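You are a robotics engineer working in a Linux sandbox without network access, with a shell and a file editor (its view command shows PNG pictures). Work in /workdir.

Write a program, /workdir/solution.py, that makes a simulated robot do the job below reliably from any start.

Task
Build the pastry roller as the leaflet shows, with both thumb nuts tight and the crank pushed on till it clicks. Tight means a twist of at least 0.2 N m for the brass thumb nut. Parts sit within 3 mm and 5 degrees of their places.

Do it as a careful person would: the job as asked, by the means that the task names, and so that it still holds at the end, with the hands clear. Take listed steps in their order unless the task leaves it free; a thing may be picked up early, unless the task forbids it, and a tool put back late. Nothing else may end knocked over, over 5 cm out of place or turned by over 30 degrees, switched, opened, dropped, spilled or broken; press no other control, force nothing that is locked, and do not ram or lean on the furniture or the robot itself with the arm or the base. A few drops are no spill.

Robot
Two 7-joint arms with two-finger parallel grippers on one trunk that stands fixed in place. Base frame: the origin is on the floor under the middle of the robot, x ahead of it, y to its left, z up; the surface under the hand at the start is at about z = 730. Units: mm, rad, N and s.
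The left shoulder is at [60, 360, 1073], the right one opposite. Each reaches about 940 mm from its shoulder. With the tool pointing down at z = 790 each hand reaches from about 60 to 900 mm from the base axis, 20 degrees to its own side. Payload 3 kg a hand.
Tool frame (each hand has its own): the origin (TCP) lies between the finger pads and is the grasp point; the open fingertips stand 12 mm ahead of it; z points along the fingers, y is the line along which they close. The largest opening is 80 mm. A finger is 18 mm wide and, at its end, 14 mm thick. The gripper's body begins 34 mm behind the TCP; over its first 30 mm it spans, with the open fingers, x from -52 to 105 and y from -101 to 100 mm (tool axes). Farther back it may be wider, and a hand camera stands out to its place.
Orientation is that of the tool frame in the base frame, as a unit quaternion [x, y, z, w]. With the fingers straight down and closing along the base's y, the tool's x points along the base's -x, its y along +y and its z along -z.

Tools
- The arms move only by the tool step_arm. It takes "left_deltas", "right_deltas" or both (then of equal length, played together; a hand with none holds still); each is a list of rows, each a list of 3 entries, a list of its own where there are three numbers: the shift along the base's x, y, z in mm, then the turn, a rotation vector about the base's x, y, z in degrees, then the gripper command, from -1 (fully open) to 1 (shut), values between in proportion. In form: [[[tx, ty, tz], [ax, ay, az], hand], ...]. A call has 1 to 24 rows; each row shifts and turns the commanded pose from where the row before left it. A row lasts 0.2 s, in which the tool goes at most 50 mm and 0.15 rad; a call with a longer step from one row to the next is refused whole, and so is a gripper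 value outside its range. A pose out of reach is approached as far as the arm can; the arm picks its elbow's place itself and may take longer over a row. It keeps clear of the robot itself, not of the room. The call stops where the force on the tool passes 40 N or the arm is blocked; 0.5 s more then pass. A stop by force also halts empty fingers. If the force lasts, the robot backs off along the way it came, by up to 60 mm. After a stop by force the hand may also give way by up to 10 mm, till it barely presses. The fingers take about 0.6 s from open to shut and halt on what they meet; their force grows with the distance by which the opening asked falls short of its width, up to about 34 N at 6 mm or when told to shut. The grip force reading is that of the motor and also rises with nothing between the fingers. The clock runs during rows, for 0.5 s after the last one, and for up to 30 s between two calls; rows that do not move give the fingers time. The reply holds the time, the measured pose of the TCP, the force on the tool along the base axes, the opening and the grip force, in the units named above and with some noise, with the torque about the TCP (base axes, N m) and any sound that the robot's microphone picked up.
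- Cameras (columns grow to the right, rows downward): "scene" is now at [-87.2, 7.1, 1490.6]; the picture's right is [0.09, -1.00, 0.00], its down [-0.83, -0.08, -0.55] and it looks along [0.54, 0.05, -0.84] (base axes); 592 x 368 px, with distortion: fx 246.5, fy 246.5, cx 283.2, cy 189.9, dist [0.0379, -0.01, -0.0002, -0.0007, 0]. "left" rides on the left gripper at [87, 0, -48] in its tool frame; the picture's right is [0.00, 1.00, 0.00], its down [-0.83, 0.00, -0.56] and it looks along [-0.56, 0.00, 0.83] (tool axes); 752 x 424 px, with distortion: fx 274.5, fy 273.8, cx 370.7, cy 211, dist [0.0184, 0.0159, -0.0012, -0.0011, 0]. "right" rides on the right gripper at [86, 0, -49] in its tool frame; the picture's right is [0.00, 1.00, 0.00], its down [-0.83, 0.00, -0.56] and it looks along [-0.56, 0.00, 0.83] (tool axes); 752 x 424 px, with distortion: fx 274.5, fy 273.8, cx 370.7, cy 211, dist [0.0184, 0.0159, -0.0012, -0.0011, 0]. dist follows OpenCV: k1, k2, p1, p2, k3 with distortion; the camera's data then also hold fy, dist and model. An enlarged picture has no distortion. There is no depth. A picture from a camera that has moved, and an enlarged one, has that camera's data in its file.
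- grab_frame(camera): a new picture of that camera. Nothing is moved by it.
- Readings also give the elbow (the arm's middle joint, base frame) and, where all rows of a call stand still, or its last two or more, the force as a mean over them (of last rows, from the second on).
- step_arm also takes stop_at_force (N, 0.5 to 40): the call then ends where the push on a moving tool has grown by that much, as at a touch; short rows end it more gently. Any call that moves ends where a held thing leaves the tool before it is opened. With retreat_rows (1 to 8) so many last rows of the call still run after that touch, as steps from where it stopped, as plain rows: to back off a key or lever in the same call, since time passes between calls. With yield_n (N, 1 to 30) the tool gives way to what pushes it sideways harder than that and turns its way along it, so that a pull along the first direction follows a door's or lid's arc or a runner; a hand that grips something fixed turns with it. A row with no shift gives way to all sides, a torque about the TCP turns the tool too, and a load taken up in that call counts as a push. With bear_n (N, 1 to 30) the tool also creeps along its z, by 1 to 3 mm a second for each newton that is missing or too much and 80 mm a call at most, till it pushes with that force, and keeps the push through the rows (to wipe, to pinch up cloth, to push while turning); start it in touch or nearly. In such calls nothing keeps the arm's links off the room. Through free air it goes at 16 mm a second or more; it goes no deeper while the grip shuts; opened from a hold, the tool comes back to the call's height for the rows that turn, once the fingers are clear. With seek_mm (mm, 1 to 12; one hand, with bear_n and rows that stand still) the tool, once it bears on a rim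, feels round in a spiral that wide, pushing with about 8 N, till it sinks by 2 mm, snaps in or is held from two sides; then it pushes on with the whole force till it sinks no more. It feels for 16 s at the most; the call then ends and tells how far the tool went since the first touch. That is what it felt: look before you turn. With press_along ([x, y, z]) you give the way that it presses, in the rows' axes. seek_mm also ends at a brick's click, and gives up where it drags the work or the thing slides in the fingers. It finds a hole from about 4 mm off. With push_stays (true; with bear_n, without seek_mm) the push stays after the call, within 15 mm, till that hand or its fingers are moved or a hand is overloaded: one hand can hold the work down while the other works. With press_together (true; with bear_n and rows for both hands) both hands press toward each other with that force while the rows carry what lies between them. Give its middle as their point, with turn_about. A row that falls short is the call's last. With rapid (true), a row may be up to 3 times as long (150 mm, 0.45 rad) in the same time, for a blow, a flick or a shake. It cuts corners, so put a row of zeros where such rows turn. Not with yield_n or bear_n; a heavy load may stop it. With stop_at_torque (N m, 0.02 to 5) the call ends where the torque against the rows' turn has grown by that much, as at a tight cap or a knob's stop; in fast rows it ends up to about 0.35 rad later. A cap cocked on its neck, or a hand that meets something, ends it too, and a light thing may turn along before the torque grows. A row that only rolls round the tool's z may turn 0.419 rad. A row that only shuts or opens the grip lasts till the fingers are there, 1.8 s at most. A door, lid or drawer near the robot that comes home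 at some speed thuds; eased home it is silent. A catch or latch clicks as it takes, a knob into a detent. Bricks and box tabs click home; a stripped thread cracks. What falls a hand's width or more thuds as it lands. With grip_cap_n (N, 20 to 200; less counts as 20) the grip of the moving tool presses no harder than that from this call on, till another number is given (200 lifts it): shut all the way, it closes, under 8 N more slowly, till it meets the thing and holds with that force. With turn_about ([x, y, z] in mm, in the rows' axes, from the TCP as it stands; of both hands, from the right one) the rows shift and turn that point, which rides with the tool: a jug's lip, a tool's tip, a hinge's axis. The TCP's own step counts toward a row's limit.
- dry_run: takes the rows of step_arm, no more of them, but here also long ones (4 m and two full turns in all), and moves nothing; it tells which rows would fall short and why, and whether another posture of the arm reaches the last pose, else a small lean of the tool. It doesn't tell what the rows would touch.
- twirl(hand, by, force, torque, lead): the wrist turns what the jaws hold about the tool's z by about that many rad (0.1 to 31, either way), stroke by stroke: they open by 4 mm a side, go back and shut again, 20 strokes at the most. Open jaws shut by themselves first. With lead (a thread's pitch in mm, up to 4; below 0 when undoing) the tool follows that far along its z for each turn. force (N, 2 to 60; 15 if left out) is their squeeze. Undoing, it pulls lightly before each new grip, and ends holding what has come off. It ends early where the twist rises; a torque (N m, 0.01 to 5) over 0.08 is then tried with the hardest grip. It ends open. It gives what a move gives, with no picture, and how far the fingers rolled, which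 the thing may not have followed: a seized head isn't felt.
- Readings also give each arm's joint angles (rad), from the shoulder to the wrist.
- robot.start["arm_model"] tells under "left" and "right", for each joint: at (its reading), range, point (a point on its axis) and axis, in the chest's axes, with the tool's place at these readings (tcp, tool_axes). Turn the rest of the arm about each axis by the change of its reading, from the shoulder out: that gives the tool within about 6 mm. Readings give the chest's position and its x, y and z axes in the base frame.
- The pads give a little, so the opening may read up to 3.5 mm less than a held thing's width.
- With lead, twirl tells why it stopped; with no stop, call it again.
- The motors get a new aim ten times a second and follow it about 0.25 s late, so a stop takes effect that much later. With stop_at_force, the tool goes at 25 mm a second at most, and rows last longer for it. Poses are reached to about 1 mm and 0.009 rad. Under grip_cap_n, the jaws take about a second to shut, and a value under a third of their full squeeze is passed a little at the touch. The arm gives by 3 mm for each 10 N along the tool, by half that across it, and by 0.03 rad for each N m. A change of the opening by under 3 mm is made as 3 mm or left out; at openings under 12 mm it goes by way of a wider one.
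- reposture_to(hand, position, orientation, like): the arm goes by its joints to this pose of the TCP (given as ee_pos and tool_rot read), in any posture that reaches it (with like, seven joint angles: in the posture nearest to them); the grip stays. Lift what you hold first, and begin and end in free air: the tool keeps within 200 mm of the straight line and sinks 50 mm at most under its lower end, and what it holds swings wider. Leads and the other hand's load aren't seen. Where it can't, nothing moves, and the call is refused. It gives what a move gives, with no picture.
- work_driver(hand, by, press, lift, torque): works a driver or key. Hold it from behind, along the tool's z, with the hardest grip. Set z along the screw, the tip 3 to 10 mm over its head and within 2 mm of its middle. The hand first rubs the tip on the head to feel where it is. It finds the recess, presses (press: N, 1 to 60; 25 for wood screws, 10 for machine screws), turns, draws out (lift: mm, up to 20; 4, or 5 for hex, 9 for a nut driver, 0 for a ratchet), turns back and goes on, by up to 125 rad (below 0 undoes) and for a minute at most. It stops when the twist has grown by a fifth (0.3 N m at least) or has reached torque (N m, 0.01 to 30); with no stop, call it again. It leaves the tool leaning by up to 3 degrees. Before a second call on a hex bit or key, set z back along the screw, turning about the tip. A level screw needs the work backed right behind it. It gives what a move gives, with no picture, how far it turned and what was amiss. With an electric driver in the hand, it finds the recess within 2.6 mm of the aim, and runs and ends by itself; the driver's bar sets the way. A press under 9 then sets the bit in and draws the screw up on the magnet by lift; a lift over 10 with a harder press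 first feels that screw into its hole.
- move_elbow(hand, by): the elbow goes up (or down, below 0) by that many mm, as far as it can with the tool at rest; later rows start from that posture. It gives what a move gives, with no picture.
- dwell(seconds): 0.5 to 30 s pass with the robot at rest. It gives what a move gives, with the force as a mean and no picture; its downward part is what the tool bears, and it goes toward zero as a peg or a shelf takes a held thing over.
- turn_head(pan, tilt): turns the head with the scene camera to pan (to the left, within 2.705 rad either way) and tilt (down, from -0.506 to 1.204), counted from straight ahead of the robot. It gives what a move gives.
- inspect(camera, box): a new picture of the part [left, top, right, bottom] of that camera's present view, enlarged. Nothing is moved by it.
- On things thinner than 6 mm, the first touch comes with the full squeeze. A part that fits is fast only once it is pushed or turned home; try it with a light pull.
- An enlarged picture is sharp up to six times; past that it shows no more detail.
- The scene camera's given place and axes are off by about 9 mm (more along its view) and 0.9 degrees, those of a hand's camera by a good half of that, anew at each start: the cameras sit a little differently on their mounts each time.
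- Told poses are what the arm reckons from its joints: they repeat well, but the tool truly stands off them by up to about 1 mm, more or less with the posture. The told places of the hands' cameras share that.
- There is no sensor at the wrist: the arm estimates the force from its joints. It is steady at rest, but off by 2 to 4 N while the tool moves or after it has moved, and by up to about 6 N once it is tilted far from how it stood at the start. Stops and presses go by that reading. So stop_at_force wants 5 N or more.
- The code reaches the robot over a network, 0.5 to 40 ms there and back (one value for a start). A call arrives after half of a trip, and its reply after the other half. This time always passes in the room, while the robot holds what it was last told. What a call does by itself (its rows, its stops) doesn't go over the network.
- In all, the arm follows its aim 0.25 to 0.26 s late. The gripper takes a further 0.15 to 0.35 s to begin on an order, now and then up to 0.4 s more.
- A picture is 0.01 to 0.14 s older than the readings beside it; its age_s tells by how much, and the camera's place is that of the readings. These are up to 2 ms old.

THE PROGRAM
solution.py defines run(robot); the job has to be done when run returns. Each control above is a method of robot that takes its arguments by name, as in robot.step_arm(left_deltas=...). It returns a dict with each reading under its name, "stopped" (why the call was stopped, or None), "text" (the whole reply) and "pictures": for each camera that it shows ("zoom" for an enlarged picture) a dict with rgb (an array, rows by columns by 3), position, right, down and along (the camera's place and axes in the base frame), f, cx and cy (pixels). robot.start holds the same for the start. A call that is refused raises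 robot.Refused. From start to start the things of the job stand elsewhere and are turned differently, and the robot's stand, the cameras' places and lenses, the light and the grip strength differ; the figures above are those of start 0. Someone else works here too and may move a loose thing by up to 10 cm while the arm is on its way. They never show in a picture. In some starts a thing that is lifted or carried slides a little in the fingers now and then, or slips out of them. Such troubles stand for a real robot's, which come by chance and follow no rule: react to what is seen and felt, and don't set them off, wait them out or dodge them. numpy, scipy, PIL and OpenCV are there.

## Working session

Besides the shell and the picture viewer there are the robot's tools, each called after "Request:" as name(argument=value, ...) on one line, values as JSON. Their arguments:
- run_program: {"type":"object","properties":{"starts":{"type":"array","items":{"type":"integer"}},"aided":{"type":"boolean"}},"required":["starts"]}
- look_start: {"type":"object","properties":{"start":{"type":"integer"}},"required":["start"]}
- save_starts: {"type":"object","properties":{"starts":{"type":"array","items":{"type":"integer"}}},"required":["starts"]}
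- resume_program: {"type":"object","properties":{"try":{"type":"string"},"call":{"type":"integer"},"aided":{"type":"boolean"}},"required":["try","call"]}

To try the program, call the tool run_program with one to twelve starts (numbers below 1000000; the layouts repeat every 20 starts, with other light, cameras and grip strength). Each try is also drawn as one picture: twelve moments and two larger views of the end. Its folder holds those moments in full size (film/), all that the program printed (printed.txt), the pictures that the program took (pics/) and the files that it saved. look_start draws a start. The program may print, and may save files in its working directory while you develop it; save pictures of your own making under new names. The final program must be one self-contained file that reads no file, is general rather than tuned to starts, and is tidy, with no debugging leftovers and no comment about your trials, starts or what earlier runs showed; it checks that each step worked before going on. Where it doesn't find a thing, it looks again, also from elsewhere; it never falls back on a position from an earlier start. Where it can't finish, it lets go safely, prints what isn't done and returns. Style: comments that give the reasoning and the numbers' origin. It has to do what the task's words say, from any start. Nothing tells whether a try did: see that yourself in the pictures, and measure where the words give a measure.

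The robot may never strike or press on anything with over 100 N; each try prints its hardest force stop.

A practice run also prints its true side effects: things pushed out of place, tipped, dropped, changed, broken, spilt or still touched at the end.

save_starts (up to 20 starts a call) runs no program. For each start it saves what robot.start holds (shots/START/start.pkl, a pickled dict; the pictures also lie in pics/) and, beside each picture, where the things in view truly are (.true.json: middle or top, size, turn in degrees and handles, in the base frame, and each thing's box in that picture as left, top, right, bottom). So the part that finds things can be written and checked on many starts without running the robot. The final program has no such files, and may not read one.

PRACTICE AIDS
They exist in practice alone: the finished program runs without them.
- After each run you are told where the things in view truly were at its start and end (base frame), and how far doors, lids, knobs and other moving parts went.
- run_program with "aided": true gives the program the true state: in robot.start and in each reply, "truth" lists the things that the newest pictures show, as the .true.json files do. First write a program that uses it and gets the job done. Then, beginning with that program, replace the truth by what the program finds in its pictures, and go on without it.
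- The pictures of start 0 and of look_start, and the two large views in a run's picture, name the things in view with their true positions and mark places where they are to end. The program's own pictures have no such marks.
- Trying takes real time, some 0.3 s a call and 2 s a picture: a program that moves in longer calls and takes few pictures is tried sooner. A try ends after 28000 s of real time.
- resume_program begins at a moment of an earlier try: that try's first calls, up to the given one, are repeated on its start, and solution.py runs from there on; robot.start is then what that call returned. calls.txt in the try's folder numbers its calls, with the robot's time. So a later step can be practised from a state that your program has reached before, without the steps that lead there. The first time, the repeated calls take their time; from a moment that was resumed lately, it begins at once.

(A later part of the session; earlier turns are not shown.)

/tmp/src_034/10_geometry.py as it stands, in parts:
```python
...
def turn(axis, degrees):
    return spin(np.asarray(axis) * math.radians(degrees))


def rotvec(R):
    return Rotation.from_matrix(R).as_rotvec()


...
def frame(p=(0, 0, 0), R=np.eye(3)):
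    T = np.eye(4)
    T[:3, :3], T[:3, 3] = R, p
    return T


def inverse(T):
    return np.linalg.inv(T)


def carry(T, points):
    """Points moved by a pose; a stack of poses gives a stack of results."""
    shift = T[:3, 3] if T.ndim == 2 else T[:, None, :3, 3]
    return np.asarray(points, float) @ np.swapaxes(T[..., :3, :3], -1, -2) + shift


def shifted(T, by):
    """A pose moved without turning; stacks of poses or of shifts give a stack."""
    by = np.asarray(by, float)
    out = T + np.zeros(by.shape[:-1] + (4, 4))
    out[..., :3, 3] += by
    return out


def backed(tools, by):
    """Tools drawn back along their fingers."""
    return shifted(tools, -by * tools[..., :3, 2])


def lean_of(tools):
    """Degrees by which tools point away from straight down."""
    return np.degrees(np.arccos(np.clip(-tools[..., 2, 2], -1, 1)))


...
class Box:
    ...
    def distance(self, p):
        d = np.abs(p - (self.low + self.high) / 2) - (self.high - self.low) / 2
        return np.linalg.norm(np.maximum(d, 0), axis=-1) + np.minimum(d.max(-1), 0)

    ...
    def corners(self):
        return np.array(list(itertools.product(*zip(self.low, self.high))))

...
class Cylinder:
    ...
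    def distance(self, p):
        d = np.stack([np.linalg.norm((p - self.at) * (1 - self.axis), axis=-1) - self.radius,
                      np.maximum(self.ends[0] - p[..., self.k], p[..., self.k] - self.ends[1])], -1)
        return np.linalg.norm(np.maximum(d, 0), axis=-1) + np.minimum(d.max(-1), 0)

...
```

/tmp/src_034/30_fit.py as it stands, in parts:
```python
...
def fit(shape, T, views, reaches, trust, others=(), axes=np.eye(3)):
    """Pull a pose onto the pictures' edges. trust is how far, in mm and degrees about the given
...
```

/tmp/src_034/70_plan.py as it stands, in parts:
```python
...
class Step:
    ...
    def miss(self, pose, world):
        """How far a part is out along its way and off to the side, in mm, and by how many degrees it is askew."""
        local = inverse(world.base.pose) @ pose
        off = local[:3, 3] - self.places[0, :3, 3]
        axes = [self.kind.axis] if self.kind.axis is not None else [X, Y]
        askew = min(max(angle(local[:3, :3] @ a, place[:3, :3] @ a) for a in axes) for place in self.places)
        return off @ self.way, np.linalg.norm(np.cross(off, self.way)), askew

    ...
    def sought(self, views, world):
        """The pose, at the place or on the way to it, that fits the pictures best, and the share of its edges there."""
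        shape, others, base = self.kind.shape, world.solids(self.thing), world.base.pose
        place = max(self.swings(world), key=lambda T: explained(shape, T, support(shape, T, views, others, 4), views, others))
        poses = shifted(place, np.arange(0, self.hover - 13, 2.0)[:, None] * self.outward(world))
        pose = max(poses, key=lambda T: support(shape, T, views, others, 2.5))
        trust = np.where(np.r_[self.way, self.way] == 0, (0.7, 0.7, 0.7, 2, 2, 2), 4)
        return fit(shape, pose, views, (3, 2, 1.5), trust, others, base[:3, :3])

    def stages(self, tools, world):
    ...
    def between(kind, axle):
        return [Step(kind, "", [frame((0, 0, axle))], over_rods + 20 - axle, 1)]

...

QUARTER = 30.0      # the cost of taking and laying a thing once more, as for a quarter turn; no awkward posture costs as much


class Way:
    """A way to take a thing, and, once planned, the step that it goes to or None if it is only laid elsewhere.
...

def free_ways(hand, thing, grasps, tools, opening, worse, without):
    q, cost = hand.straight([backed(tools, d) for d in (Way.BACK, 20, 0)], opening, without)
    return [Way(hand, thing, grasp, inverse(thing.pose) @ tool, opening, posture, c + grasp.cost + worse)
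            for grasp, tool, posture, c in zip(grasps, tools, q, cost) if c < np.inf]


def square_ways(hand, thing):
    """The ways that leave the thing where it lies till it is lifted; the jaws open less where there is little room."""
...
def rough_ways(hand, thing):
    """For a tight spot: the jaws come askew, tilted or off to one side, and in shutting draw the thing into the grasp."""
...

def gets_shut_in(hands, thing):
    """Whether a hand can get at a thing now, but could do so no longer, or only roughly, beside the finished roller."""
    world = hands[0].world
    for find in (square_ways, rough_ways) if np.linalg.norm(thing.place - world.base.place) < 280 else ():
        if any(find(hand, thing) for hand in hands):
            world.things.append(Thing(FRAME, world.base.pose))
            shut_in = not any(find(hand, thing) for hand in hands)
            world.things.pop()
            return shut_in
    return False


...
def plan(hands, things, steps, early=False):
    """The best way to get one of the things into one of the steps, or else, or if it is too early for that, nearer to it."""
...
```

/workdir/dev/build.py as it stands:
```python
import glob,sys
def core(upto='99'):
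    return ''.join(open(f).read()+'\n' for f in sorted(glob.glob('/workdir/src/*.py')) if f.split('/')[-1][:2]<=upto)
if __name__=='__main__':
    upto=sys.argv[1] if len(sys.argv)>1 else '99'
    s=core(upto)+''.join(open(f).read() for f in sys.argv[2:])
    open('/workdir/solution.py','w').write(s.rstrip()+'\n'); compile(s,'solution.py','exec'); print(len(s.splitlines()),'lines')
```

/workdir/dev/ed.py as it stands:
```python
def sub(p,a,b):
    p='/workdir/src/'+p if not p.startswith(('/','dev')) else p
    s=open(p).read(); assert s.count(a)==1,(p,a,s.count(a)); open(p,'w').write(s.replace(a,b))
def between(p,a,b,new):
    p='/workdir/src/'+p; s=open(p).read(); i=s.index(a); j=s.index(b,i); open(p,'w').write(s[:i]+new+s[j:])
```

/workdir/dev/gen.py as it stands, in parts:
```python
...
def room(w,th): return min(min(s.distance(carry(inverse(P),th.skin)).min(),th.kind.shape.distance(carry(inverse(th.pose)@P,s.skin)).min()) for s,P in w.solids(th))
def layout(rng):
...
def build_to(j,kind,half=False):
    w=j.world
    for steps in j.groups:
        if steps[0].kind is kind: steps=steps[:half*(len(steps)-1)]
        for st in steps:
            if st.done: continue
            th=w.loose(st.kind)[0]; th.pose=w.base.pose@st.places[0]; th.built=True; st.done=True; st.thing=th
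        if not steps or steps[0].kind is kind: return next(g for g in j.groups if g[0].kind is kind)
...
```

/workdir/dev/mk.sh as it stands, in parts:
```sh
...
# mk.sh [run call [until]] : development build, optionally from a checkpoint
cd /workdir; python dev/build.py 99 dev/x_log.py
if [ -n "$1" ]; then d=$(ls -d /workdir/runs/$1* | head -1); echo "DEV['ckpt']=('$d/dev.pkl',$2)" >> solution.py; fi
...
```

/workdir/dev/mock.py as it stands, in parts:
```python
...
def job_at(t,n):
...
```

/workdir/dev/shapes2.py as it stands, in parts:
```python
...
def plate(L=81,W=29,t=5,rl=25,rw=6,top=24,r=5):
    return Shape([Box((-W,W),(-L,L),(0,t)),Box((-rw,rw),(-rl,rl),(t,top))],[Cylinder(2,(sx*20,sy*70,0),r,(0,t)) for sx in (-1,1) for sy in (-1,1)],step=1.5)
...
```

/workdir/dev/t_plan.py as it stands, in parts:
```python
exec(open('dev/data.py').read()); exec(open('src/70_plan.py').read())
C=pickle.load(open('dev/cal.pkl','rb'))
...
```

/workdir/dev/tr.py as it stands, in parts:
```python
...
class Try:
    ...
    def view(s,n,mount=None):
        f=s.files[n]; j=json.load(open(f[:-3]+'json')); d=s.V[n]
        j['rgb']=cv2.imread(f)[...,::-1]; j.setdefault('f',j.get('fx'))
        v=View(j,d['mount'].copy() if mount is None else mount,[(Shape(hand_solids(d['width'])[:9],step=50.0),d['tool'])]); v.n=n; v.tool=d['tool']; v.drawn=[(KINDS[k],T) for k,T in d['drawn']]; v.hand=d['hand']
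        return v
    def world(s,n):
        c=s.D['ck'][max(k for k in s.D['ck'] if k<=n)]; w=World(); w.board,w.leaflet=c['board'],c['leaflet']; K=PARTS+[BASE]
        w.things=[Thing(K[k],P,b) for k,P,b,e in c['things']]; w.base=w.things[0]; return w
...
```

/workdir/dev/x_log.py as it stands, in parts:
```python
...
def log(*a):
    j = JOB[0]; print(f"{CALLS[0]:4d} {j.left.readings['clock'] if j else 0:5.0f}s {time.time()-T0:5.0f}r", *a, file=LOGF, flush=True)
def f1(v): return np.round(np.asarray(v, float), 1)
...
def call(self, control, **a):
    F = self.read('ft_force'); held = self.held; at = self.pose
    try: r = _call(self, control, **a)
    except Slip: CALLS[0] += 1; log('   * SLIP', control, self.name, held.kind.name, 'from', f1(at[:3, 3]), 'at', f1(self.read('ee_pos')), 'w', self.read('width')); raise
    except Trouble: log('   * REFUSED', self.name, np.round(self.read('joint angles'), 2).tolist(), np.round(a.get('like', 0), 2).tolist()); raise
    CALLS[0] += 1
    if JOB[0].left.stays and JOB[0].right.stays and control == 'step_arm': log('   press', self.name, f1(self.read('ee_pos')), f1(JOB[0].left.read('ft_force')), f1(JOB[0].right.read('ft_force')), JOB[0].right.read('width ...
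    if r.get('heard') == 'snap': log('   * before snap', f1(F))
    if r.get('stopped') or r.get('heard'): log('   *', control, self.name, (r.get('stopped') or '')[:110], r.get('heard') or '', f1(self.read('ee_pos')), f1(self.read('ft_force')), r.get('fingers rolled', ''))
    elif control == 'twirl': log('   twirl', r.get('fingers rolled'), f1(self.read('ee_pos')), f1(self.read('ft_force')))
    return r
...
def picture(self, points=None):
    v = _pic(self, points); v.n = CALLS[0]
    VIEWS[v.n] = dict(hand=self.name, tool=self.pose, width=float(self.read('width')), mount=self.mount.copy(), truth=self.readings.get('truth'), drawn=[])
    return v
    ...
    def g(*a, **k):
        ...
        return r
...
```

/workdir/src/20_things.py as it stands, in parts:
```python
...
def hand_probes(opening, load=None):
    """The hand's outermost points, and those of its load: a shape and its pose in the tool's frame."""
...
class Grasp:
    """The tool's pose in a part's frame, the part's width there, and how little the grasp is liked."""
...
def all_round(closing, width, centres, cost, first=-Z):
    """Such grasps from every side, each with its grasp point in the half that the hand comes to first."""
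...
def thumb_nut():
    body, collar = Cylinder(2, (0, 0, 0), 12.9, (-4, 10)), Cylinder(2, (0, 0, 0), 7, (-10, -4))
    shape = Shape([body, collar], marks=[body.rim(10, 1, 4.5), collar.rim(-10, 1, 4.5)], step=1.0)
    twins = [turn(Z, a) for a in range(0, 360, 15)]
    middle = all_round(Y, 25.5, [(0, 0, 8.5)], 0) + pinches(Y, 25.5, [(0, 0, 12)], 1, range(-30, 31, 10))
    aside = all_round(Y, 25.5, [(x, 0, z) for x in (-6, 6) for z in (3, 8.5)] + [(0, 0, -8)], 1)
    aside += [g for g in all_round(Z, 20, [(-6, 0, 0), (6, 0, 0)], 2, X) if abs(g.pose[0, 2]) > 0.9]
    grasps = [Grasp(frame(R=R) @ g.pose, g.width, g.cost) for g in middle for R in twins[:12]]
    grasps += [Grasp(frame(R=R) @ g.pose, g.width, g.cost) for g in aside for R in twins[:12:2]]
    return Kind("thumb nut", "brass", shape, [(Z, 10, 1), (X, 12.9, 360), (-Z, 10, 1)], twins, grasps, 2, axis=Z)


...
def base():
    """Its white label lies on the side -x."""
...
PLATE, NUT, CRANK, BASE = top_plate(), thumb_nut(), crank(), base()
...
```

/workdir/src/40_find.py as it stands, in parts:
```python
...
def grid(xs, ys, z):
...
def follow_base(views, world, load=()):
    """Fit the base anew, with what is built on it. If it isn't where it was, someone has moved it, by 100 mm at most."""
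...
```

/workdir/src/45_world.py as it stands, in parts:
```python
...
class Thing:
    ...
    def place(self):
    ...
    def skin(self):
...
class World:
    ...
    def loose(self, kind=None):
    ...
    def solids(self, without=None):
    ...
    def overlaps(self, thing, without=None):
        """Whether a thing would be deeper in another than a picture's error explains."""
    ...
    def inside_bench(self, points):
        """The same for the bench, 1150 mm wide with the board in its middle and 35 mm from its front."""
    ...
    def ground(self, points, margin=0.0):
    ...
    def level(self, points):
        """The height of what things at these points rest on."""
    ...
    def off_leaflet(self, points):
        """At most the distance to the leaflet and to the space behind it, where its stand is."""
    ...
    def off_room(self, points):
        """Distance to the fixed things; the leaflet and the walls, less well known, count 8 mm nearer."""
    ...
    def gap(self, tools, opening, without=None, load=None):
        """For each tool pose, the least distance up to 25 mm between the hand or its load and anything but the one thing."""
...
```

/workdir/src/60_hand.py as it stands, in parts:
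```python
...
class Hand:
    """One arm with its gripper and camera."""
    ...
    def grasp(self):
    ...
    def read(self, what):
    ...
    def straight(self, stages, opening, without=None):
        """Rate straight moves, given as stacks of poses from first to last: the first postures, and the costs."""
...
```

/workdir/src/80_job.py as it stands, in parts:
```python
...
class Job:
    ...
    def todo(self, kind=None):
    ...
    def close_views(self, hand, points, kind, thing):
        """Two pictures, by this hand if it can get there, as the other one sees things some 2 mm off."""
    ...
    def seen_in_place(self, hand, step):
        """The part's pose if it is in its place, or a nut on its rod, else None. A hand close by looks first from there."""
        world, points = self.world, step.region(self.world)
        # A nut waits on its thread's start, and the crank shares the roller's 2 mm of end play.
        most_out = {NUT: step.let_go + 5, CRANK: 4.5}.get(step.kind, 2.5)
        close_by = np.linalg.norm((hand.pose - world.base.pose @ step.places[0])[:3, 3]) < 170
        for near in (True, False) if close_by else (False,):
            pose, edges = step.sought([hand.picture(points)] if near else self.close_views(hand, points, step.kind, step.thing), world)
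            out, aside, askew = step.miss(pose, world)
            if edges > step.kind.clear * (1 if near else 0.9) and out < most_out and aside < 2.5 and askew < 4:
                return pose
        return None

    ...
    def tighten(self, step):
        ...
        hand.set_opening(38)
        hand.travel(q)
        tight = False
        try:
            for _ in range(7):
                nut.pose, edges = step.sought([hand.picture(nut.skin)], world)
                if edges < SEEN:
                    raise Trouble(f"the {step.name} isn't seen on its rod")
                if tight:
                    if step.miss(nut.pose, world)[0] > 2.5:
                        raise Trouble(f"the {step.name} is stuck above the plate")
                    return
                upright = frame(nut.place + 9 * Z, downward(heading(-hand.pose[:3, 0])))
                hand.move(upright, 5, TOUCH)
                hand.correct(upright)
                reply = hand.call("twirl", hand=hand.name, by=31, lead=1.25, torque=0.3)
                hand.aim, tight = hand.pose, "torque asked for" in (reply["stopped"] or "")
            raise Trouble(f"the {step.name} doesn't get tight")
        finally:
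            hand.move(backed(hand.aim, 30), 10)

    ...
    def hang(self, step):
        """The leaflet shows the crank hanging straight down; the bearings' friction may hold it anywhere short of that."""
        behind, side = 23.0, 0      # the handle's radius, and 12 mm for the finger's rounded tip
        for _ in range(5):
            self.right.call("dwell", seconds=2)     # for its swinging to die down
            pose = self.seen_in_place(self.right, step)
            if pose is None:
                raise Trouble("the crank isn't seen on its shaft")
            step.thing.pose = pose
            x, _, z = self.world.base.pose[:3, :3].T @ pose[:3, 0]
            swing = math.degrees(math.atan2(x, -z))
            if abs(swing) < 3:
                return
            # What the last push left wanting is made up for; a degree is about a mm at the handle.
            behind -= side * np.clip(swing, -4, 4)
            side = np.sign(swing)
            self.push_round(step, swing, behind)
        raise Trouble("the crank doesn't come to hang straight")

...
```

View /workdir/runs/035_start129/film.png

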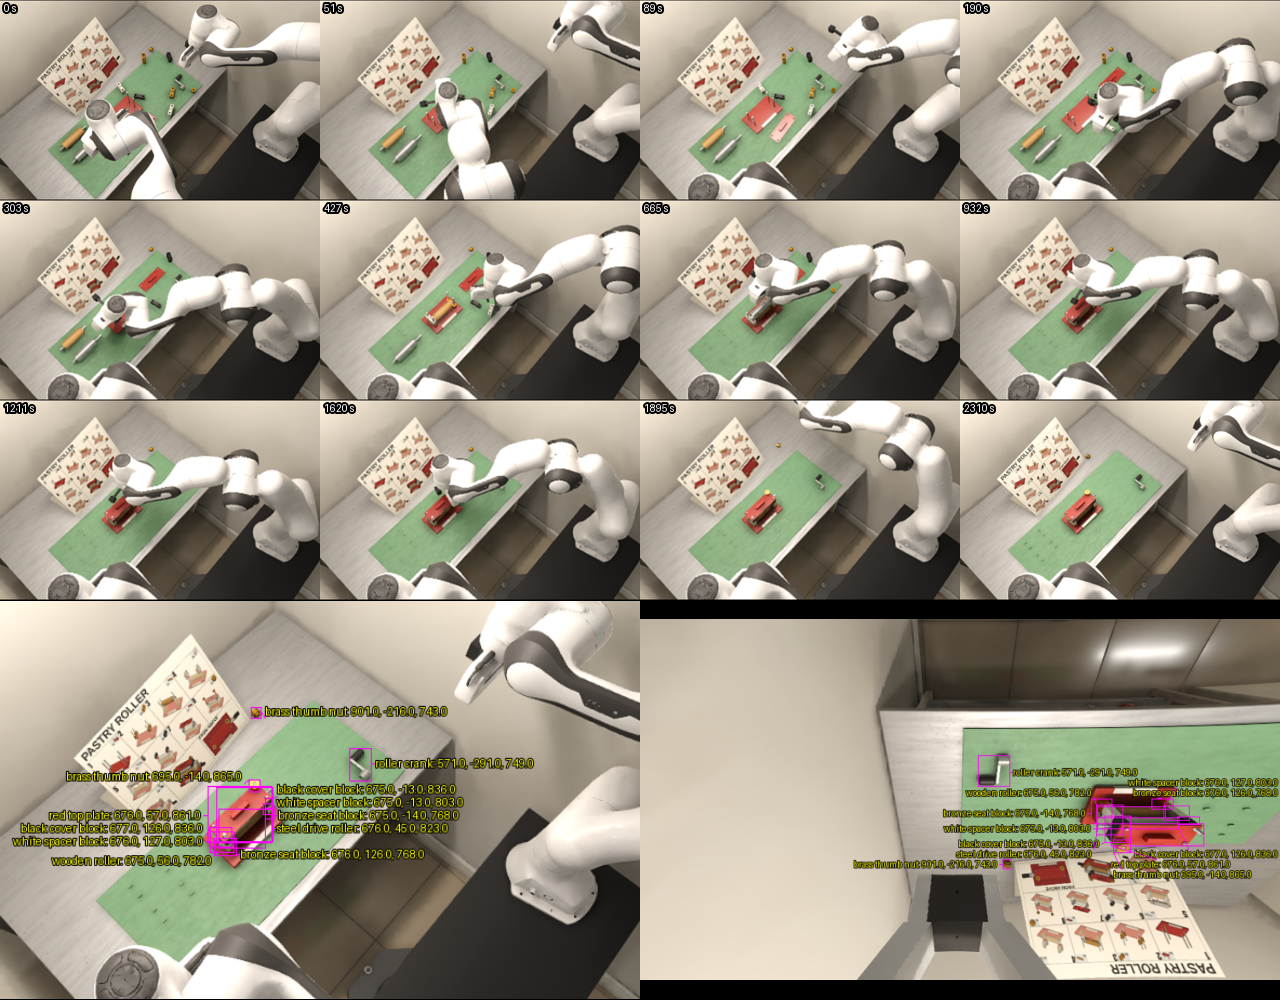

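```bash
cd /workdir; export OMP_NUM_THREADS=1; cat > /tmp/t4.py <<'E'
exec(open('/workdir/dev/tr.py').read().split("if __name__")[0])
for s in (126,127,128,130,131,132,133):
    t=Try(f'035_start{s}'); out=[]
    for n in sorted(t.V):
        d=[T for k,T in t.V[n]['drawn'] if k=='crank']
        if d and d[-1][2,3]>810 and t.V[n]['width']<1 or d and t.V[n]['width']>9 and d[-1][2,3]>810:
            B=t.world(n).base.pose; x,_,z=B[:3,:3].T@d[-1][:3,0]; tool=inverse(B)@t.V[n]['tool']; at=tool[:3,3]+50*tool[:3,2]
            out.append(f"{math.degrees(math.atan2(x,-z)):.1f}"+(f" (tcp {at.round(1)} lean {lean_of(tool):.0f})" if t.V[n]['width']<1 else ''))
    print(s,'; '.join(out))
E
python /tmp/t4.py; grep -B3 -A1 "isn't seen on its rod" runs/035_start13[03]/log.txt | cut -c1-170; python dev/tr.py 035_start130 490r 622r 614r 486r
```

```text
126 4.4; 4.3; 4.5 (tcp [  23.1 -137.6   37.7] lean 30); 2.4 (tcp [  19.8 -137.4   38. ] lean 30)
127 154.3; 154.2; 5.0 (tcp [  21.7 -138.2   37.7] lean 30); 4.4 (tcp [  18.5 -137.6   37.9] lean 30); 0.3 (tcp [  14.8 -137.2   38.2] lean 30)
128 3.6; 3.9; 3.8 (tcp [  22.9 -137.5   38.5] lean 30); 3.5 (tcp [  19.4 -137.6   37.7] lean 30); 1.3 (tcp [  15.4 -137.8   38.2] lean 30)
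130 3.7; 3.7; 3.7 (tcp [  23.3 -136.7   37. ] lean 30); 0.1 (tcp [  19.8 -137.    36.9] lean 30)
131 4.5; 4.5; 4.0 (tcp [  23.1 -137.5   38.4] lean 30); 3.7 (tcp [  18.8 -137.6   38.8] lean 30); 1.9 (tcp [  15.8 -137.    38.6] lean 30)
132 151.7; 151.4; -0.7 (tcp [  22.4 -137.1   36.8] lean 30)
133 150.4; 3.8; 4.2 (tcp [  22.5 -137.6   38.2] lean 30); 4.3 (tcp [  18.5 -137.4   38. ] lean 30); 0.4 (tcp [  15.4 -137.7   38.2] lean 30)
runs/035_start130/log.txt- 486   937s  1569r   sought right thumb nut [5.7 2.6 0.3] edges 0.85 [486] 
runs/035_start130/log.txt- 489  1005s  1744r    twirl 18.85 [593.6 -11.7 875.9] [-2.8 -0.7 -0.7]
runs/035_start130/log.txt- 490  1005s  1746r   sought right thumb nut [3.9 0.1 0.8] edges 0.16 [490] 
runs/035_start130/log.txt: 491  1007s  1748r !! TROUBLE in tighten the right thumb nut isn't seen on its rod
runs/035_start130/log.txt- 493  1012s  1752r == ckpt thumb nut
--
runs/035_start133/log.txt- 456   905s  1757r   sought left thumb nut [7.8 2.2 0.2] edges 0.84 [456] 
runs/035_start133/log.txt- 459   975s  1966r    twirl 19.024 [504.9  77.  876.6] [-0.3 -0.1 -0.8]
runs/035_start133/log.txt- 460   975s  1968r   sought left thumb nut [4.5 0.1 0.6] edges 0.24 [460] 
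runs/035_start133/log.txt: 461   976s  1970r !! TROUBLE in tighten the left thumb nut isn't seen on its rod
runs/035_start133/log.txt- 463   980s  1974r == ckpt thumb nut
```

```bash
cd /workdir; export OMP_NUM_THREADS=1; python dev/tr.py 035_start130 490 486 622r 614r
```

```text
(no output)
```

View /tmp/a.png

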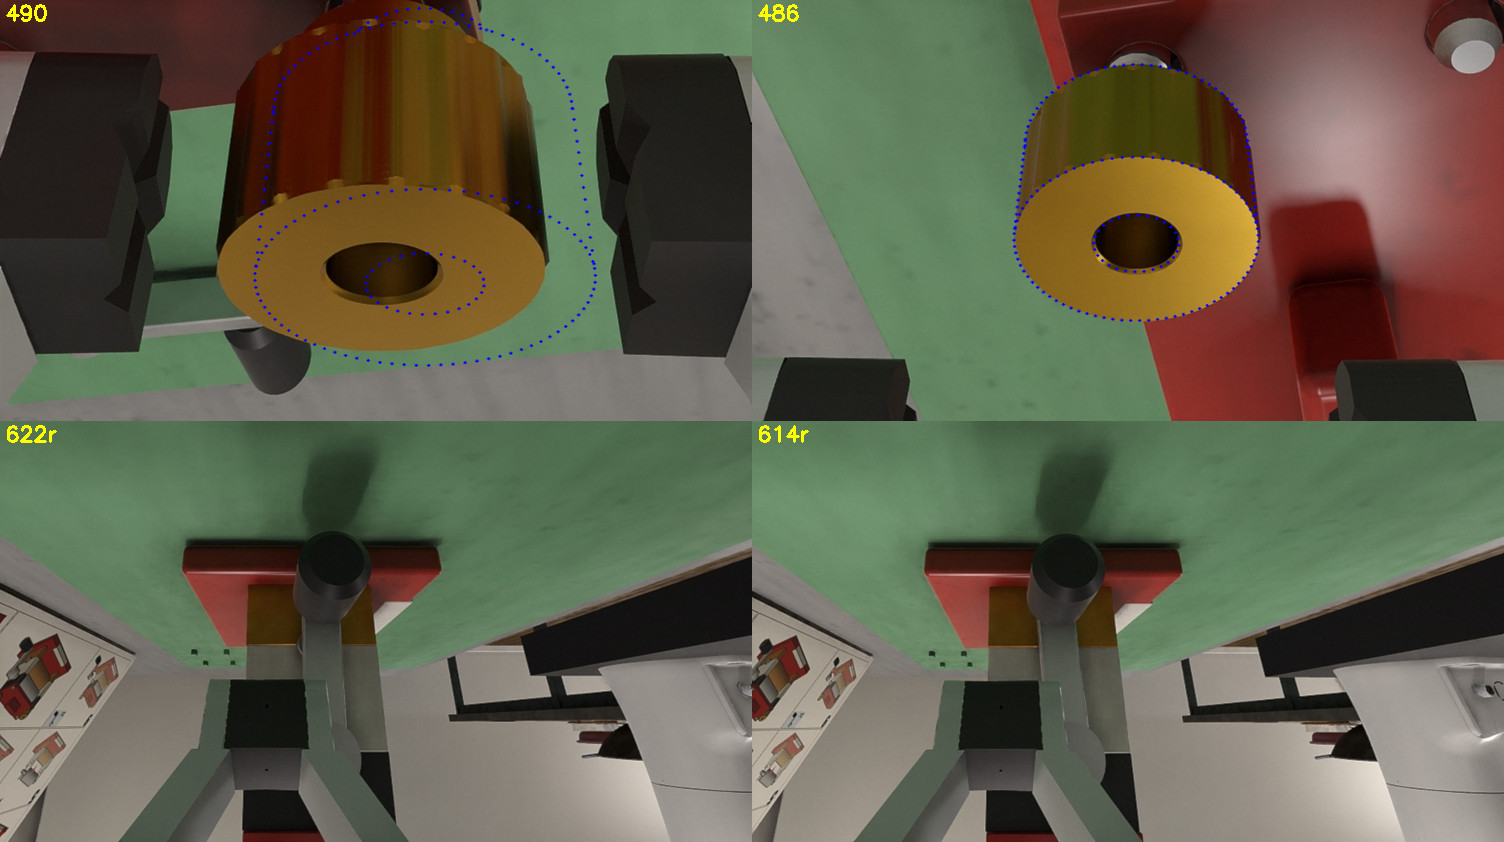

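```bash
cd /workdir; export OMP_NUM_THREADS=1; cat > /tmp/e.py <<'E'
exec(open('/workdir/dev/ed.py').read())
sub('70_plan.py','''        return fit(shape, pose, views, (3, 2, 1.5), trust, others, base[:3, :3])
''','''        # The wider reach is for a base whose place was told by the other arm, up to 3 mm off.
        fits = [fit(shape, pose, views, reaches, trust, others, base[:3, :3]) for reaches in ((3, 2, 1.5), (6, 4, 3, 2, 1.5))]
        return fits[0] if fits[0][1] > self.kind.clear else max(fits, key=lambda f: f[1])
''')
sub('80_job.py','''            pose, edges = step.sought([hand.picture(points)] if near else self.close_views(hand, points, step.kind, step.thing), world)
''','''            views = [hand.picture(points)] if near else self.close_views(hand, points, step.kind, step.thing)
            if not near:        # the part is measured against the base as the same camera sees it
                looking = hand if views[0].mount is hand.mount else hand.other
                follow_base([looking.picture(world.base.skin)], world)
            pose, edges = step.sought(views, world)
''')
sub('80_job.py','''                if tight:
                    if step.miss(nut.pose, world)[0] > 2.5:
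                        raise''','''                down = step.miss(nut.pose, world)[0] < 2.5
                if tight:
                    if not down:
                        raise''')
sub('80_job.py','''                reply = hand.call("twirl", hand=hand.name, by=31, lead=1.25, torque=0.3)
''','''                # A light squeeze lets it run freely, but may slip on it once it bears on the plate.
                reply = hand.call("twirl", hand=hand.name, by=31, lead=1.25, torque=0.3, force=30 if down else 15)
''')
sub('80_job.py','''        behind, side = 23.0, 0      # the handle's radius, and 12 mm for the finger's rounded tip
''','''        behind, side = 19.0, 0      # a first guess: the handle's radius, and 8 mm for the finger's rounded tip
''')
sub('20_things.py','''    aside = all_round(Y, 25.5, [(x, 0, z) for x in (-6, 6) for z in (3, 8.5)] + [(0, 0, -8)], 1)
''','''    # Off its axis the tips clear the table when it lies on its side; the farther off, the less pad is beyond its widest.
    aside = all_round(Y, 25.5, [(0, 0, -8)], 1)
    aside += [g for x in (-6, -3, 3, 6) for g in all_round(Y, 25.5, [(x, 0, 3), (x, 0, 8.5)], x * x / 12)]
''')
sub('dev/x_log.py','''    elif control == 'twirl': log('   twirl', r.get('fingers rolled'), f1(self.read('ee_pos')), f1(self.read('ft_force')))''','''    elif control == 'twirl': log('   twirl', r.get('fingers rolled'), f1(self.read('ee_pos')), f1(self.read('ft_force')), a.get('force'), self.read('wrist_torque'))
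    if control == 'twirl': open('twirls.txt', 'a').write(f"{CALLS[0]} {r.get('text')}\\n")''')
E
python /tmp/e.py; cat > /tmp/t5.py <<'E'
exec(open('/workdir/dev/mock.py').read())
print(len(NUT.grasps))
for name,n in (('035_start130',490),('035_start133',460)):
    t=Try(name); j=job_at(t,max(k for k in t.D['ck'] if k<=n)); st=[s for s in j.todo(NUT) if s.thing][0]; P,e=st.sought([t.view(n)],j.world); print(st.miss(P,j.world),e)
t=Try('035_start129')
for ck,p in ((566,None),):
    j=job_at(t,ck); w=j.world
    for n in (620,711,799):
        P=[T for k,T in t.view(n).drawn if k is NUT][0]; w.things=[x for x in w.things if x.built or x.kind is not NUT]+[Thing(NUT,P)]
        t0=time.time()
        try: way=plan(j.hands,w.loose(NUT),j.todo(NUT)); print(n,way.grasp.pose[:3,3],way.grasp.width,way.grasp.cost,lean_of(P@way.tool),(P@way.tool)[:3,3],way.cost,time.time()-t0)
        except Trouble as e: print(n,e,time.time()-t0)
E
python /tmp/t5.py
```

```text
2868
(np.float64(2.8272097532646967), np.float64(3.131370401475519), 1.1550932748657514) 0.7339151613407293
(np.float64(4.658812618550428), np.float64(2.488694524916776), 1.012580170522593) 0.7634676348762278
620 [3. 0. 3.] 25.5 0.75 0.001974990860786058 [ 839.13 -340.05  745.9 ] 65.86956525665991 0.6611647605895996
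711 [6. 0. 3.] 25.5 3.0 30.008894263497087 [ 911.88 -309.99  748.95] 71.49323590018562 0.6502175331115723
799 no hand can get at the thumb nut 0.651939868927002
```

```bash
cd /workdir; export OMP_NUM_THREADS=1; cat > dev/t_nut.py <<'E'
# nuts that fall under their way and roll on till they meet something
exec(open('/workdir/dev/gen.py').read())
def rolled(j,th,rng):
    w=j.world; k=th.kind; a=th.place.copy(); rod=carry(w.base.pose,[(-20,70,0),(20,-70,0)][rng.integers(2)])
    def at(p,R):
        T=frame(p*[1,1,0])@R; T[2,3]+=w.level(p); th.pose=T
        return w.inside_bench(p)>12 and w.off_leaflet(th.skin).min()>0.5 and room(w,th)>0 and (th.skin[:,2]-w.ground(th.skin)).min()>-0.5
    while True:
        p=a+(rod-a)*max(0,rng.uniform(-0.6,1))+rng.normal(0,25,3); yaw=rng.uniform(0,360)
        R=frame(R=turn(Z,yaw))@k.rests[rng.choice(3,p=(.25,.5,.25))][0]
        if at(p,R): break
    d=np.cross(R[:3,2],Z) if abs(R[2,2])<.5 else turn(Z,yaw)@X
    for _ in range(int(rng.uniform(0,120 if abs(R[2,2])<.5 else 40)/2)):
        if w.level(p+2*d)>w.level(p) or not at(p+2*d,R): break
        p=p+2*d
    at(p,R)
def case(seed):
    rng=np.random.default_rng(seed); j=layout(rng); build_to(j,NUT,seed%2); th=j.world.loose(NUT)[0]; rolled(j,th,rng); return j,th
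if __name__=='__main__':
    bad=[]; rough=0; seeds=eval(sys.argv[1])
    for seed in seeds:
        j,th=case(seed); w=j.world
        if not any(square_ways(h,th) for h in j.hands):
            if any(rough_ways(h,th) for h in j.hands): rough+=1
            else: bad.append(f"{seed} x{w.base.place[0]:.0f} {(th.place-w.base.place).round().astype(int).tolist()} {'side' if abs(th.pose[2,2])<.5 else 'up' if th.pose[2,2]>0 else 'down'} leaflet {w.off_leaflet(th.skin).min():.0f}")
    print(len(seeds),'rough',rough,'stuck',len(bad)); print('\n'.join(bad))
E
(timeout 560 python dev/t_nut.py "range(0,150)" > /tmp/n1 2>&1 & timeout 560 python dev/t_nut.py "range(150,300)" > /tmp/n2 2>&1; wait); cat /tmp/n1 /tmp/n2
```

```text
150 rough 4 stuck 20
5 x525 [-80, 28, 13] side leaflet 238
7 x675 [34, -48, 29] side leaflet 138
8 x575 [64, -111, 13] side leaflet 122
11 x425 [153, -212, 5] side leaflet 6
14 x425 [-5, -110, 10] down leaflet 162
16 x525 [-5, -109, 10] down leaflet 152
18 x625 [124, -27, 13] side leaflet 58
31 x525 [70, -32, 13] side leaflet 81
40 x525 [-13, -562, 2] up leaflet 432
46 x525 [72, -22, 10] up leaflet 77
57 x425 [130, -18, 13] side leaflet 39
66 x675 [-21, -108, 13] side leaflet 180
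81 x425 [22, -108, 10] down leaflet 127
83 x575 [-49, -108, 13] side leaflet 177
93 x675 [57, 57, 26] down leaflet 113
96 x625 [-56, -107, 13] side leaflet 212
109 x525 [154, -280, 5] side leaflet 90
111 x475 [-74, 11, 13] side leaflet 208
114 x425 [9, -109, 10] down leaflet 135
148 x425 [135, 16, 13] side leaflet 42
150 rough 4 stuck 21
155 x425 [-32, -21, 29] side leaflet 199
162 x525 [44, -107, 13] side leaflet 118
165 x525 [74, 10, 13] side leaflet 95
177 x525 [114, -17, 10] down leaflet 47
178 x525 [107, 4, 10] down leaflet 35
181 x525 [31, -112, 13] side leaflet 135
190 x475 [41, -433, 5] side leaflet 265
215 x625 [28, -112, 13] side leaflet 133
216 x675 [32, 34, 26] up leaflet 140
223 x475 [31, -38, 26] up leaflet 130
235 x525 [-76, -67, 13] side leaflet 205
236 x525 [-21, -109, 10] down leaflet 173
248 x525 [9, -108, 10] up leaflet 154
252 x625 [30, -47, 26] down leaflet 136
261 x475 [72, -20, 13] side leaflet 88
264 x425 [48, -67, 29] side leaflet 117
265 x575 [220, -191, 5] side leaflet 1
271 x675 [167, -93, 2] up leaflet 11
272 x425 [-72, -54, 10] down leaflet 211
279 x525 [19, -112, 10] down leaflet 144
285 x575 [72, -88, 13] side leaflet 62
```

```bash
cd /workdir; export OMP_NUM_THREADS=1; cat > /tmp/t6.py <<'E'
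exec(open('/workdir/dev/t_nut.py').read().split("if __name__")[0])
def any_pinch(hand,thing,n=6000,tilt=25):
    rng=np.random.default_rng(0); skin=thing.skin
    R=Rotation.from_euler('ZYX',rng.uniform((0,-62,-tilt),(360,62,tilt),(n,3)),degrees=True).as_matrix()@np.diag([-1.,1,-1])
    T=np.tile(np.eye(4),(n,1,1)); T[:,:3,:3]=R; T[:,:3,3]=thing.place-(R@rng.uniform((-10,-6,-3),(10,6,14),(n,3))[...,None])[...,0]
    p=carry(inverse(T),skin); on=(np.abs(p[...,0])<8)&(p[...,2]>-6)&(p[...,2]<10)
    y=p[...,1]; w=np.where(on,y,-99).max(1)-np.where(on,y,99).min(1)
    ok=(w>np.ptp(y,axis=1)-1)&(lean_of(T)<62); op=np.ceil((2*np.abs(y).max(1)+6)/4)*4
    ok&=hand.world.off_room(carry(T,hand_probes(36))).min(1)>2
    out=[]
    for o in set(op[ok]):
        k=np.flatnonzero(ok&(op==o)); q,c=hand.straight([backed(T[k],d) for d in (45,20,0)],o,None); out+=[(cc,T[i],o) for cc,i in zip(c,k) if cc<np.inf]
    return out,ok.sum()
def any_push(hand,thing,n=6000,tilt=25):
    rng=np.random.default_rng(0); w=hand.world; res=[]
    for hd in range(0,360,15):
        d=w.base.pose[:3,:3]@turn(Z,hd)@X; free=0
        for s in range(6,61,6):
            t=Thing(thing.kind,shifted(thing.pose,s*d))
            if min(sh.distance(carry(inverse(P),t.skin)).min() for sh,P in w.solids(thing))<-1 or w.off_leaflet(t.skin).min()<0 or (t.skin[:,2]-w.ground(t.skin)).min()<-1 or w.inside_bench(t.place)<15: break
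            free=s
        if free<60: continue
        m=300; R=Rotation.from_euler('ZYX',rng.uniform((0,-62,-tilt),(360,62,tilt),(m,3)),degrees=True).as_matrix()@np.diag([-1.,1,-1])
        T=np.tile(np.eye(4),(m,1,1)); T[:,:3,:3]=R; tips=carry(T,Box((-9,9),(-14.5,14.5),(-6,12)).corners())
        T[:,:3,3]=thing.place-((tips@d).max(1)+((thing.place-thing.skin)@d).max()+4)[:,None]*d-(R[:,:,2]*6-np.outer(R[:,:,2]@d*6,d)); T[:,2,3]=np.maximum(w.level(T[:,:3,3]),w.level(thing.place))+3-tips[...,2].min(1)
        ok=w.gap(T,0)>2
        if ok.any():
            q,c=hand.straight([backed(T[ok],45),T[ok],shifted(T[ok],30*d),shifted(T[ok],60*d)],0,thing)
            if np.isfinite(c).any(): res.append(hd)
    return res
for seed in eval(sys.argv[1]):
    j,th=case(seed); w=j.world; t0=time.time(); r=[any_pinch(h,th) for h in j.hands]; t1=time.time()
    print(seed,f"x{w.base.place[0]:.0f}",(th.place-w.base.place).round().astype(int).tolist(),'side' if abs(th.pose[2,2])<.5 else 'up' if th.pose[2,2]>0 else 'down','pinches',[len(x[0]) for x in r],'of',r[0][1],f'{t1-t0:.0f}s','push',sorted(set(sum([any_push(h,th) for h in j.hands],[]))),flush=True)
E
A=$(tail -n +2 /tmp/n1 | cut -d' ' -f1 | paste -sd,); B=$(tail -n +2 /tmp/n2 | cut -d' ' -f1 | paste -sd,); (timeout 570 python /tmp/t6.py $A > /tmp/m1 2>&1 & timeout 570 python /tmp/t6.py $B > /tmp/m2 2>&1; wait); cat /tmp/m1 /tmp/m2
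```

```text
5 x525 [-80, 28, 13] side pinches [11, 12] of 407 3s push [90, 105, 150, 165, 180, 195, 210, 225, 255, 270]
7 x675 [34, -48, 29] side pinches [0, 0] of 2658 16s push []
8 x575 [64, -111, 13] side pinches [1, 46] of 415 3s push [0, 15, 30, 45, 60, 180, 195, 210, 225, 240, 285, 300, 315]
11 x425 [153, -212, 5] side pinches [0, 2] of 4 0s push []
14 x425 [-5, -110, 10] down pinches [3, 3] of 253 1s push [0, 180]
16 x525 [-5, -109, 10] down pinches [0, 1] of 254 1s push [0]
18 x625 [124, -27, 13] side pinches [5, 10] of 198 2s push []
31 x525 [70, -32, 13] side pinches [0, 0] of 338 2s push []
40 x525 [-13, -562, 2] up pinches [0, 1] of 4 0s push [180]
46 x525 [72, -22, 10] up pinches [0, 0] of 354 2s push []
57 x425 [130, -18, 13] side pinches [2, 2] of 101 1s push []
66 x675 [-21, -108, 13] side pinches [0, 1] of 400 2s push [315, 330]
81 x425 [22, -108, 10] down pinches [2, 2] of 260 1s push [0, 180, 210, 225]
83 x575 [-49, -108, 13] side pinches [9, 15] of 429 3s push [0, 270, 345]
93 x675 [57, 57, 26] down pinches [2, 0] of 2177 13s push [90, 270, 285]
96 x625 [-56, -107, 13] side pinches [25, 17] of 419 3s push [0, 255, 270, 330, 345]
109 x525 [154, -280, 5] side pinches [0, 78] of 110 1s push [0, 15, 30, 45, 60, 75, 90, 270, 285, 300, 315, 330, 345]
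111 x475 [-74, 11, 13] side pinches [6, 5] of 437 3s push [90, 135, 150, 165, 180, 195, 210, 225, 270]
114 x425 [9, -109, 10] down pinches [0, 0] of 241 1s push []
148 x425 [135, 16, 13] side pinches [8, 8] of 125 1s push [255, 270]
155 x425 [-32, -21, 29] side pinches [0, 0] of 2724 17s push []
162 x525 [44, -107, 13] side pinches [0, 4] of 405 2s push [255, 270]
165 x525 [74, 10, 13] side pinches [4, 4] of 364 3s push [90, 270]
177 x525 [114, -17, 10] down pinches [0, 0] of 87 1s push []
178 x525 [107, 4, 10] down pinches [0, 0] of 60 1s push []
181 x525 [31, -112, 13] side pinches [1, 4] of 419 2s push [0, 180, 225, 240]
190 x475 [41, -433, 5] side pinches [0, 69] of 122 1s push [0, 180, 195, 210, 225, 240, 255, 270, 285, 300, 315, 330, 345]
215 x625 [28, -112, 13] side pinches [0, 2] of 410 2s push [180, 225, 240]
216 x675 [32, 34, 26] up pinches [0, 0] of 3269 18s push []
223 x475 [31, -38, 26] up pinches [0, 0] of 3199 18s push []
235 x525 [-76, -67, 13] side pinches [16, 14] of 429 3s push [90, 135, 150, 210, 225, 270]
236 x525 [-21, -109, 10] down pinches [3, 2] of 251 1s push [0, 315, 330]
248 x525 [9, -108, 10] up pinches [0, 1] of 430 2s push [210]
252 x625 [30, -47, 26] down pinches [0, 0] of 2246 12s push []
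261 x475 [72, -20, 13] side pinches [2, 2] of 375 2s push []
264 x425 [48, -67, 29] side pinches [6, 6] of 2594 14s push [75, 90, 270]
265 x575 [220, -191, 5] side pinches [0, 0] of 0 0s push []
271 x675 [167, -93, 2] up pinches [0, 0] of 16 0s push []
272 x425 [-72, -54, 10] down pinches [7, 7] of 245 2s push [90, 120, 135, 195, 210, 225, 240, 270]
279 x525 [19, -112, 10] down pinches [0, 0] of 242 1s push [0, 180, 225]
285 x575 [72, -88, 13] side pinches [0, 2] of 224 1s push []
```

```bash
cd /workdir; export OMP_NUM_THREADS=1; cp -r src /tmp/src_035b; cat > /tmp/e.py <<'E'
exec(open('/workdir/dev/ed.py').read())
between('70_plan.py','def free_ways(','def gets_shut_in(','''def free_ways(hand, thing, grasps, tools, opening, without):
    q, cost = hand.straight([backed(tools, d) for d in (Way.BACK, 20, 0)], opening, without)
    return [Way(hand, thing, grasp, inverse(thing.pose) @ tool, opening, posture, c + grasp.cost)
            for grasp, tool, posture, c in zip(grasps, tools, q, cost) if c < np.inf]


def square_ways(hand, thing):
    """The ways that leave the thing where it lies till it is lifted; the jaws open less where there is little room."""
    ways = []
    for width, spare in itertools.product({g.width for g in thing.kind.grasps}, (16, 8)):
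        found = {way.grasp for way in ways}
        if grasps := [g for g in thing.kind.grasps if g.width == width and g not in found]:
            ways += free_ways(hand, thing, grasps, thing.pose @ np.array([g.pose for g in grasps]), width + spare, thing)
    for way in ways:
        way.cost += way.opening - way.grasp.width < 16
    return ways


def rough_ways(hand, thing):
    """For a tight spot: the jaws come askew, tilted or off to one side, and in shutting draw the thing in between them.

    So many ways are possible that some are drawn by lot, and others at each new try.
    """
    usable = [g for g in thing.kind.grasps if lean_of(thing.pose @ g.pose) < Hand.LEAN and abs(thing.pose[2] @ g.pose[:, 1]) < 0.3]
    shape, world, by_opening = thing.kind.shape, hand.world, {}
    pad = grid(np.arange(-7.0, 8, 2), np.arange(-6.0, 11, 2), 0).reshape(-1, 3)[:, [0, 2, 1]]       # less 2 mm at its edges
    for grasp in LOTS.choice(usable, 5000) if usable else ():
        skew, tilt, x, aside, z = LOTS.triangular(-1, 0, 1, 5) * (60, 25, 10, 12, 10)
        held = thing.pose @ grasp.pose @ frame((x, 0, z))
        tool = frame(held[:3, 3], turn(Z, skew) @ held[:3, :3]) @ frame((0, aside, 0), turn(X, tilt))
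        near = carry(inverse(tool), thing.skin)
        opening = 4 * math.ceil(np.abs(near[np.abs(near[:, 0]) < 14, 1]).max(initial=0) / 2 + 1.5)
        tips = carry(tool, TIPS + np.sign(TIPS) * Y * opening / 2)
        held, tool = shifted(np.array([held, tool]), max(0, (world.ground(tips, 4) - tips[:, 2]).max() + Hand.ROOM + 0.2) * Z)
        held = inverse(thing.pose) @ held
        if opening <= 80 and shape.distance(carry(held, pad + grasp.width / 2 * Y)).min() < 0.1:
            # The pads turn a thing the more readily the thinner it is.
            worse = abs(skew) * grasp.width / 300 + (abs(tilt) + abs(aside)) / 10 + np.linalg.norm((held - grasp.pose)[:3, 3]) / 3
            by_opening.setdefault(opening, []).append((Grasp(held, grasp.width, grasp.cost + QUARTER + worse), tool))
    ways = [way for opening, some in by_opening.items()
            for way in free_ways(hand, thing, [grasp for grasp, _ in some], np.array([tool for _, tool in some]), opening, None)]
    drawn = lambda way: Thing(thing.kind, thing.pose @ way.tool @ inverse(way.grasp.pose))
    return [way for way in sorted(ways, key=lambda way: way.cost)[:200] if not world.overlaps(drawn(way), thing)]


''')
sub('70_plan.py','''no awkward posture costs as much
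''','''no awkward posture costs as much
LOTS = np.random.default_rng(0)
TIPS = Box((-9, 9), (-14.5, 14.5), (0, 12)).corners()       # the shut fingers' ends
''')
E
python /tmp/e.py; cat > /tmp/t7.py <<'E'
exec(open('/workdir/dev/t_nut.py').read().split("if __name__")[0])
for seed in eval(sys.argv[1]):
    j,th=case(seed); w=j.world; t0=time.time(); r=[rough_ways(h,th) for h in j.hands]; t1=time.time()
    b=min(sum(r,[]),key=lambda x:x.cost,default=None)
    print(seed,(th.place-w.base.place).round().astype(int).tolist(),'side' if abs(th.pose[2,2])<.5 else 'up' if th.pose[2,2]>0 else 'down',[len(x) for x in r],f'{t1-t0:.0f}s',b and f"w {b.grasp.width} lean {lean_of(th.pose@b.tool):.0f} off {np.degrees(rotvec((inverse(b.grasp.pose)@b.tool)[:3,:3])).round()} nut at {inverse(b.grasp.pose)[:3,3].round()}",flush=True)
E
A=$(tail -n +2 /tmp/n1 | cut -d' ' -f1 | paste -sd,); B=$(tail -n +2 /tmp/n2 | cut -d' ' -f1 | paste -sd,); (timeout 570 python /tmp/t7.py $A > /tmp/m1 2>&1 & timeout 570 python /tmp/t7.py $B > /tmp/m2 2>&1; wait); cat /tmp/m1 /tmp/m2
```

```text
5 [-80, 28, 13] side [102, 185] 23s w 20 lean 20 off [ 9.  0. 17.] nut at [-0.  0.  8.]
7 [34, -48, 29] side [0, 0] 21s None
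8 [64, -111, 13] side [1, 199] 20s w 25.5 lean 20 off [-2. -0.  4.] nut at [-6. -0.  8.]
11 [153, -212, 5] side [10, 110] 3s w 25.5 lean 0 off [-0. -0.  5.] nut at [-12.  -0.   9.]
14 [-5, -110, 10] down [26, 35] 11s w 25.5 lean 50 off [1. 0. 1.] nut at [-7.  0.  9.]
16 [-5, -109, 10] down [3, 8] 11s w 25.5 lean 50 off [ 1.  0. -3.] nut at [-9.  0. 14.]
18 [124, -27, 13] side [16, 29] 12s w 20 lean 10 off [-6. -0. 25.] nut at [1. 0. 7.]
31 [70, -32, 13] side [0, 0] 16s None
40 [-13, -562, 2] up [0, 9] 2s w 25.5 lean 30 off [ 2. -0.  5.] nut at [-0.  0.  9.]
46 [72, -22, 10] up [1, 0] 18s w 25.5 lean 30 off [1. 0. 8.] nut at [-10.   0.  17.]
57 [130, -18, 13] side [14, 12] 6s w 20 lean 10 off [2. 0. 5.] nut at [-3. -0. 11.]
66 [-21, -108, 13] side [2, 7] 14s w 25.5 lean 32 off [-14.  -1.   5.] nut at [-6. -0.  9.]
81 [22, -108, 10] down [18, 22] 10s w 25.5 lean 50 off [-3.  0.  4.] nut at [-1. -0. 10.]
83 [-49, -108, 13] side [119, 115] 18s w 25.5 lean 20 off [ -7.  -0. -22.] nut at [-10.   0.  10.]
93 [57, 57, 26] down [0, 0] 16s None
96 [-56, -107, 13] side [93, 87] 18s w 25.5 lean 20 off [-5. -0.  5.] nut at [ 8. -0.  9.]
109 [154, -280, 5] side [0, 200] 5s w 20 lean 10 off [-1.  0. -3.] nut at [ 0. -0.  9.]
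111 [-74, 11, 13] side [113, 87] 20s w 25.5 lean 20 off [ 9.  0. 22.] nut at [-9. -0.  8.]
114 [9, -109, 10] down [18, 15] 10s w 25.5 lean 41 off [-12.  -0.   6.] nut at [-3.  0. 11.]
148 [135, 16, 13] side [34, 42] 10s w 25.5 lean 2 off [ 2. -0. -3.] nut at [10.  0.  5.]
155 [-32, -21, 29] side [1, 0] 26s w 25.5 lean 61 off [-32.  -1.  10.] nut at [-2. -0.  9.]
162 [44, -107, 13] side [0, 46] 17s w 25.5 lean 30 off [ 0. -0.  2.] nut at [-2. -0.  7.]
165 [74, 10, 13] side [12, 15] 19s w 20 lean 20 off [-10.  -0. -29.] nut at [1. 0. 4.]
177 [114, -17, 10] down [1, 1] 7s w 25.5 lean 4 off [  4.  -0. -12.] nut at [-4.  0.  9.]
178 [107, 4, 10] down [0, 0] 6s None
181 [31, -112, 13] side [15, 18] 14s w 20 lean 31 off [11. -0. -4.] nut at [-1. -0. 12.]
190 [41, -433, 5] side [0, 200] 9s w 25.5 lean 0 off [-0. -0.  1.] nut at [-2. -0.  9.]
215 [28, -112, 13] side [3, 25] 14s w 20 lean 31 off [-11.   0.  -5.] nut at [-2. -0. 11.]
216 [32, 34, 26] up [0, 0] 25s None
223 [31, -38, 26] up [0, 0] 23s None
235 [-76, -67, 13] side [57, 64] 18s w 20 lean 11 off [ -2.  -1. -36.] nut at [-0.  0.  8.]
236 [-21, -109, 10] down [26, 20] 10s w 25.5 lean 50 off [-4. -0.  3.] nut at [-11.   0.  11.]
248 [9, -108, 10] up [2, 6] 15s w 25.5 lean 32 off [-3. -1. 13.] nut at [ 4.  0. 13.]
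252 [30, -47, 26] down [0, 0] 16s None
261 [72, -20, 13] side [11, 7] 16s w 20 lean 11 off [6. 0. 9.] nut at [-3.  0.  9.]
264 [48, -67, 29] side [8, 6] 20s w 25.5 lean 30 off [-6.  0. -0.] nut at [-4.  0.  4.]
265 [220, -191, 5] side [0, 0] 1s None
271 [167, -93, 2] up [0, 1] 4s w 25.5 lean 23 off [-22.   5. -27.] nut at [ 2. -0. 17.]
272 [-72, -54, 10] down [33, 29] 12s w 25.5 lean 10 off [-3.  0. -2.] nut at [-2. -0. 13.]
279 [19, -112, 10] down [2, 13] 10s w 25.5 lean 33 off [-14.  -0.   0.] nut at [ 6.  0. 13.]
285 [72, -88, 13] side [4, 25] 9s w 25.5 lean 5 off [ -5.   1. -19.] nut at [-7.  0.  5.]
```

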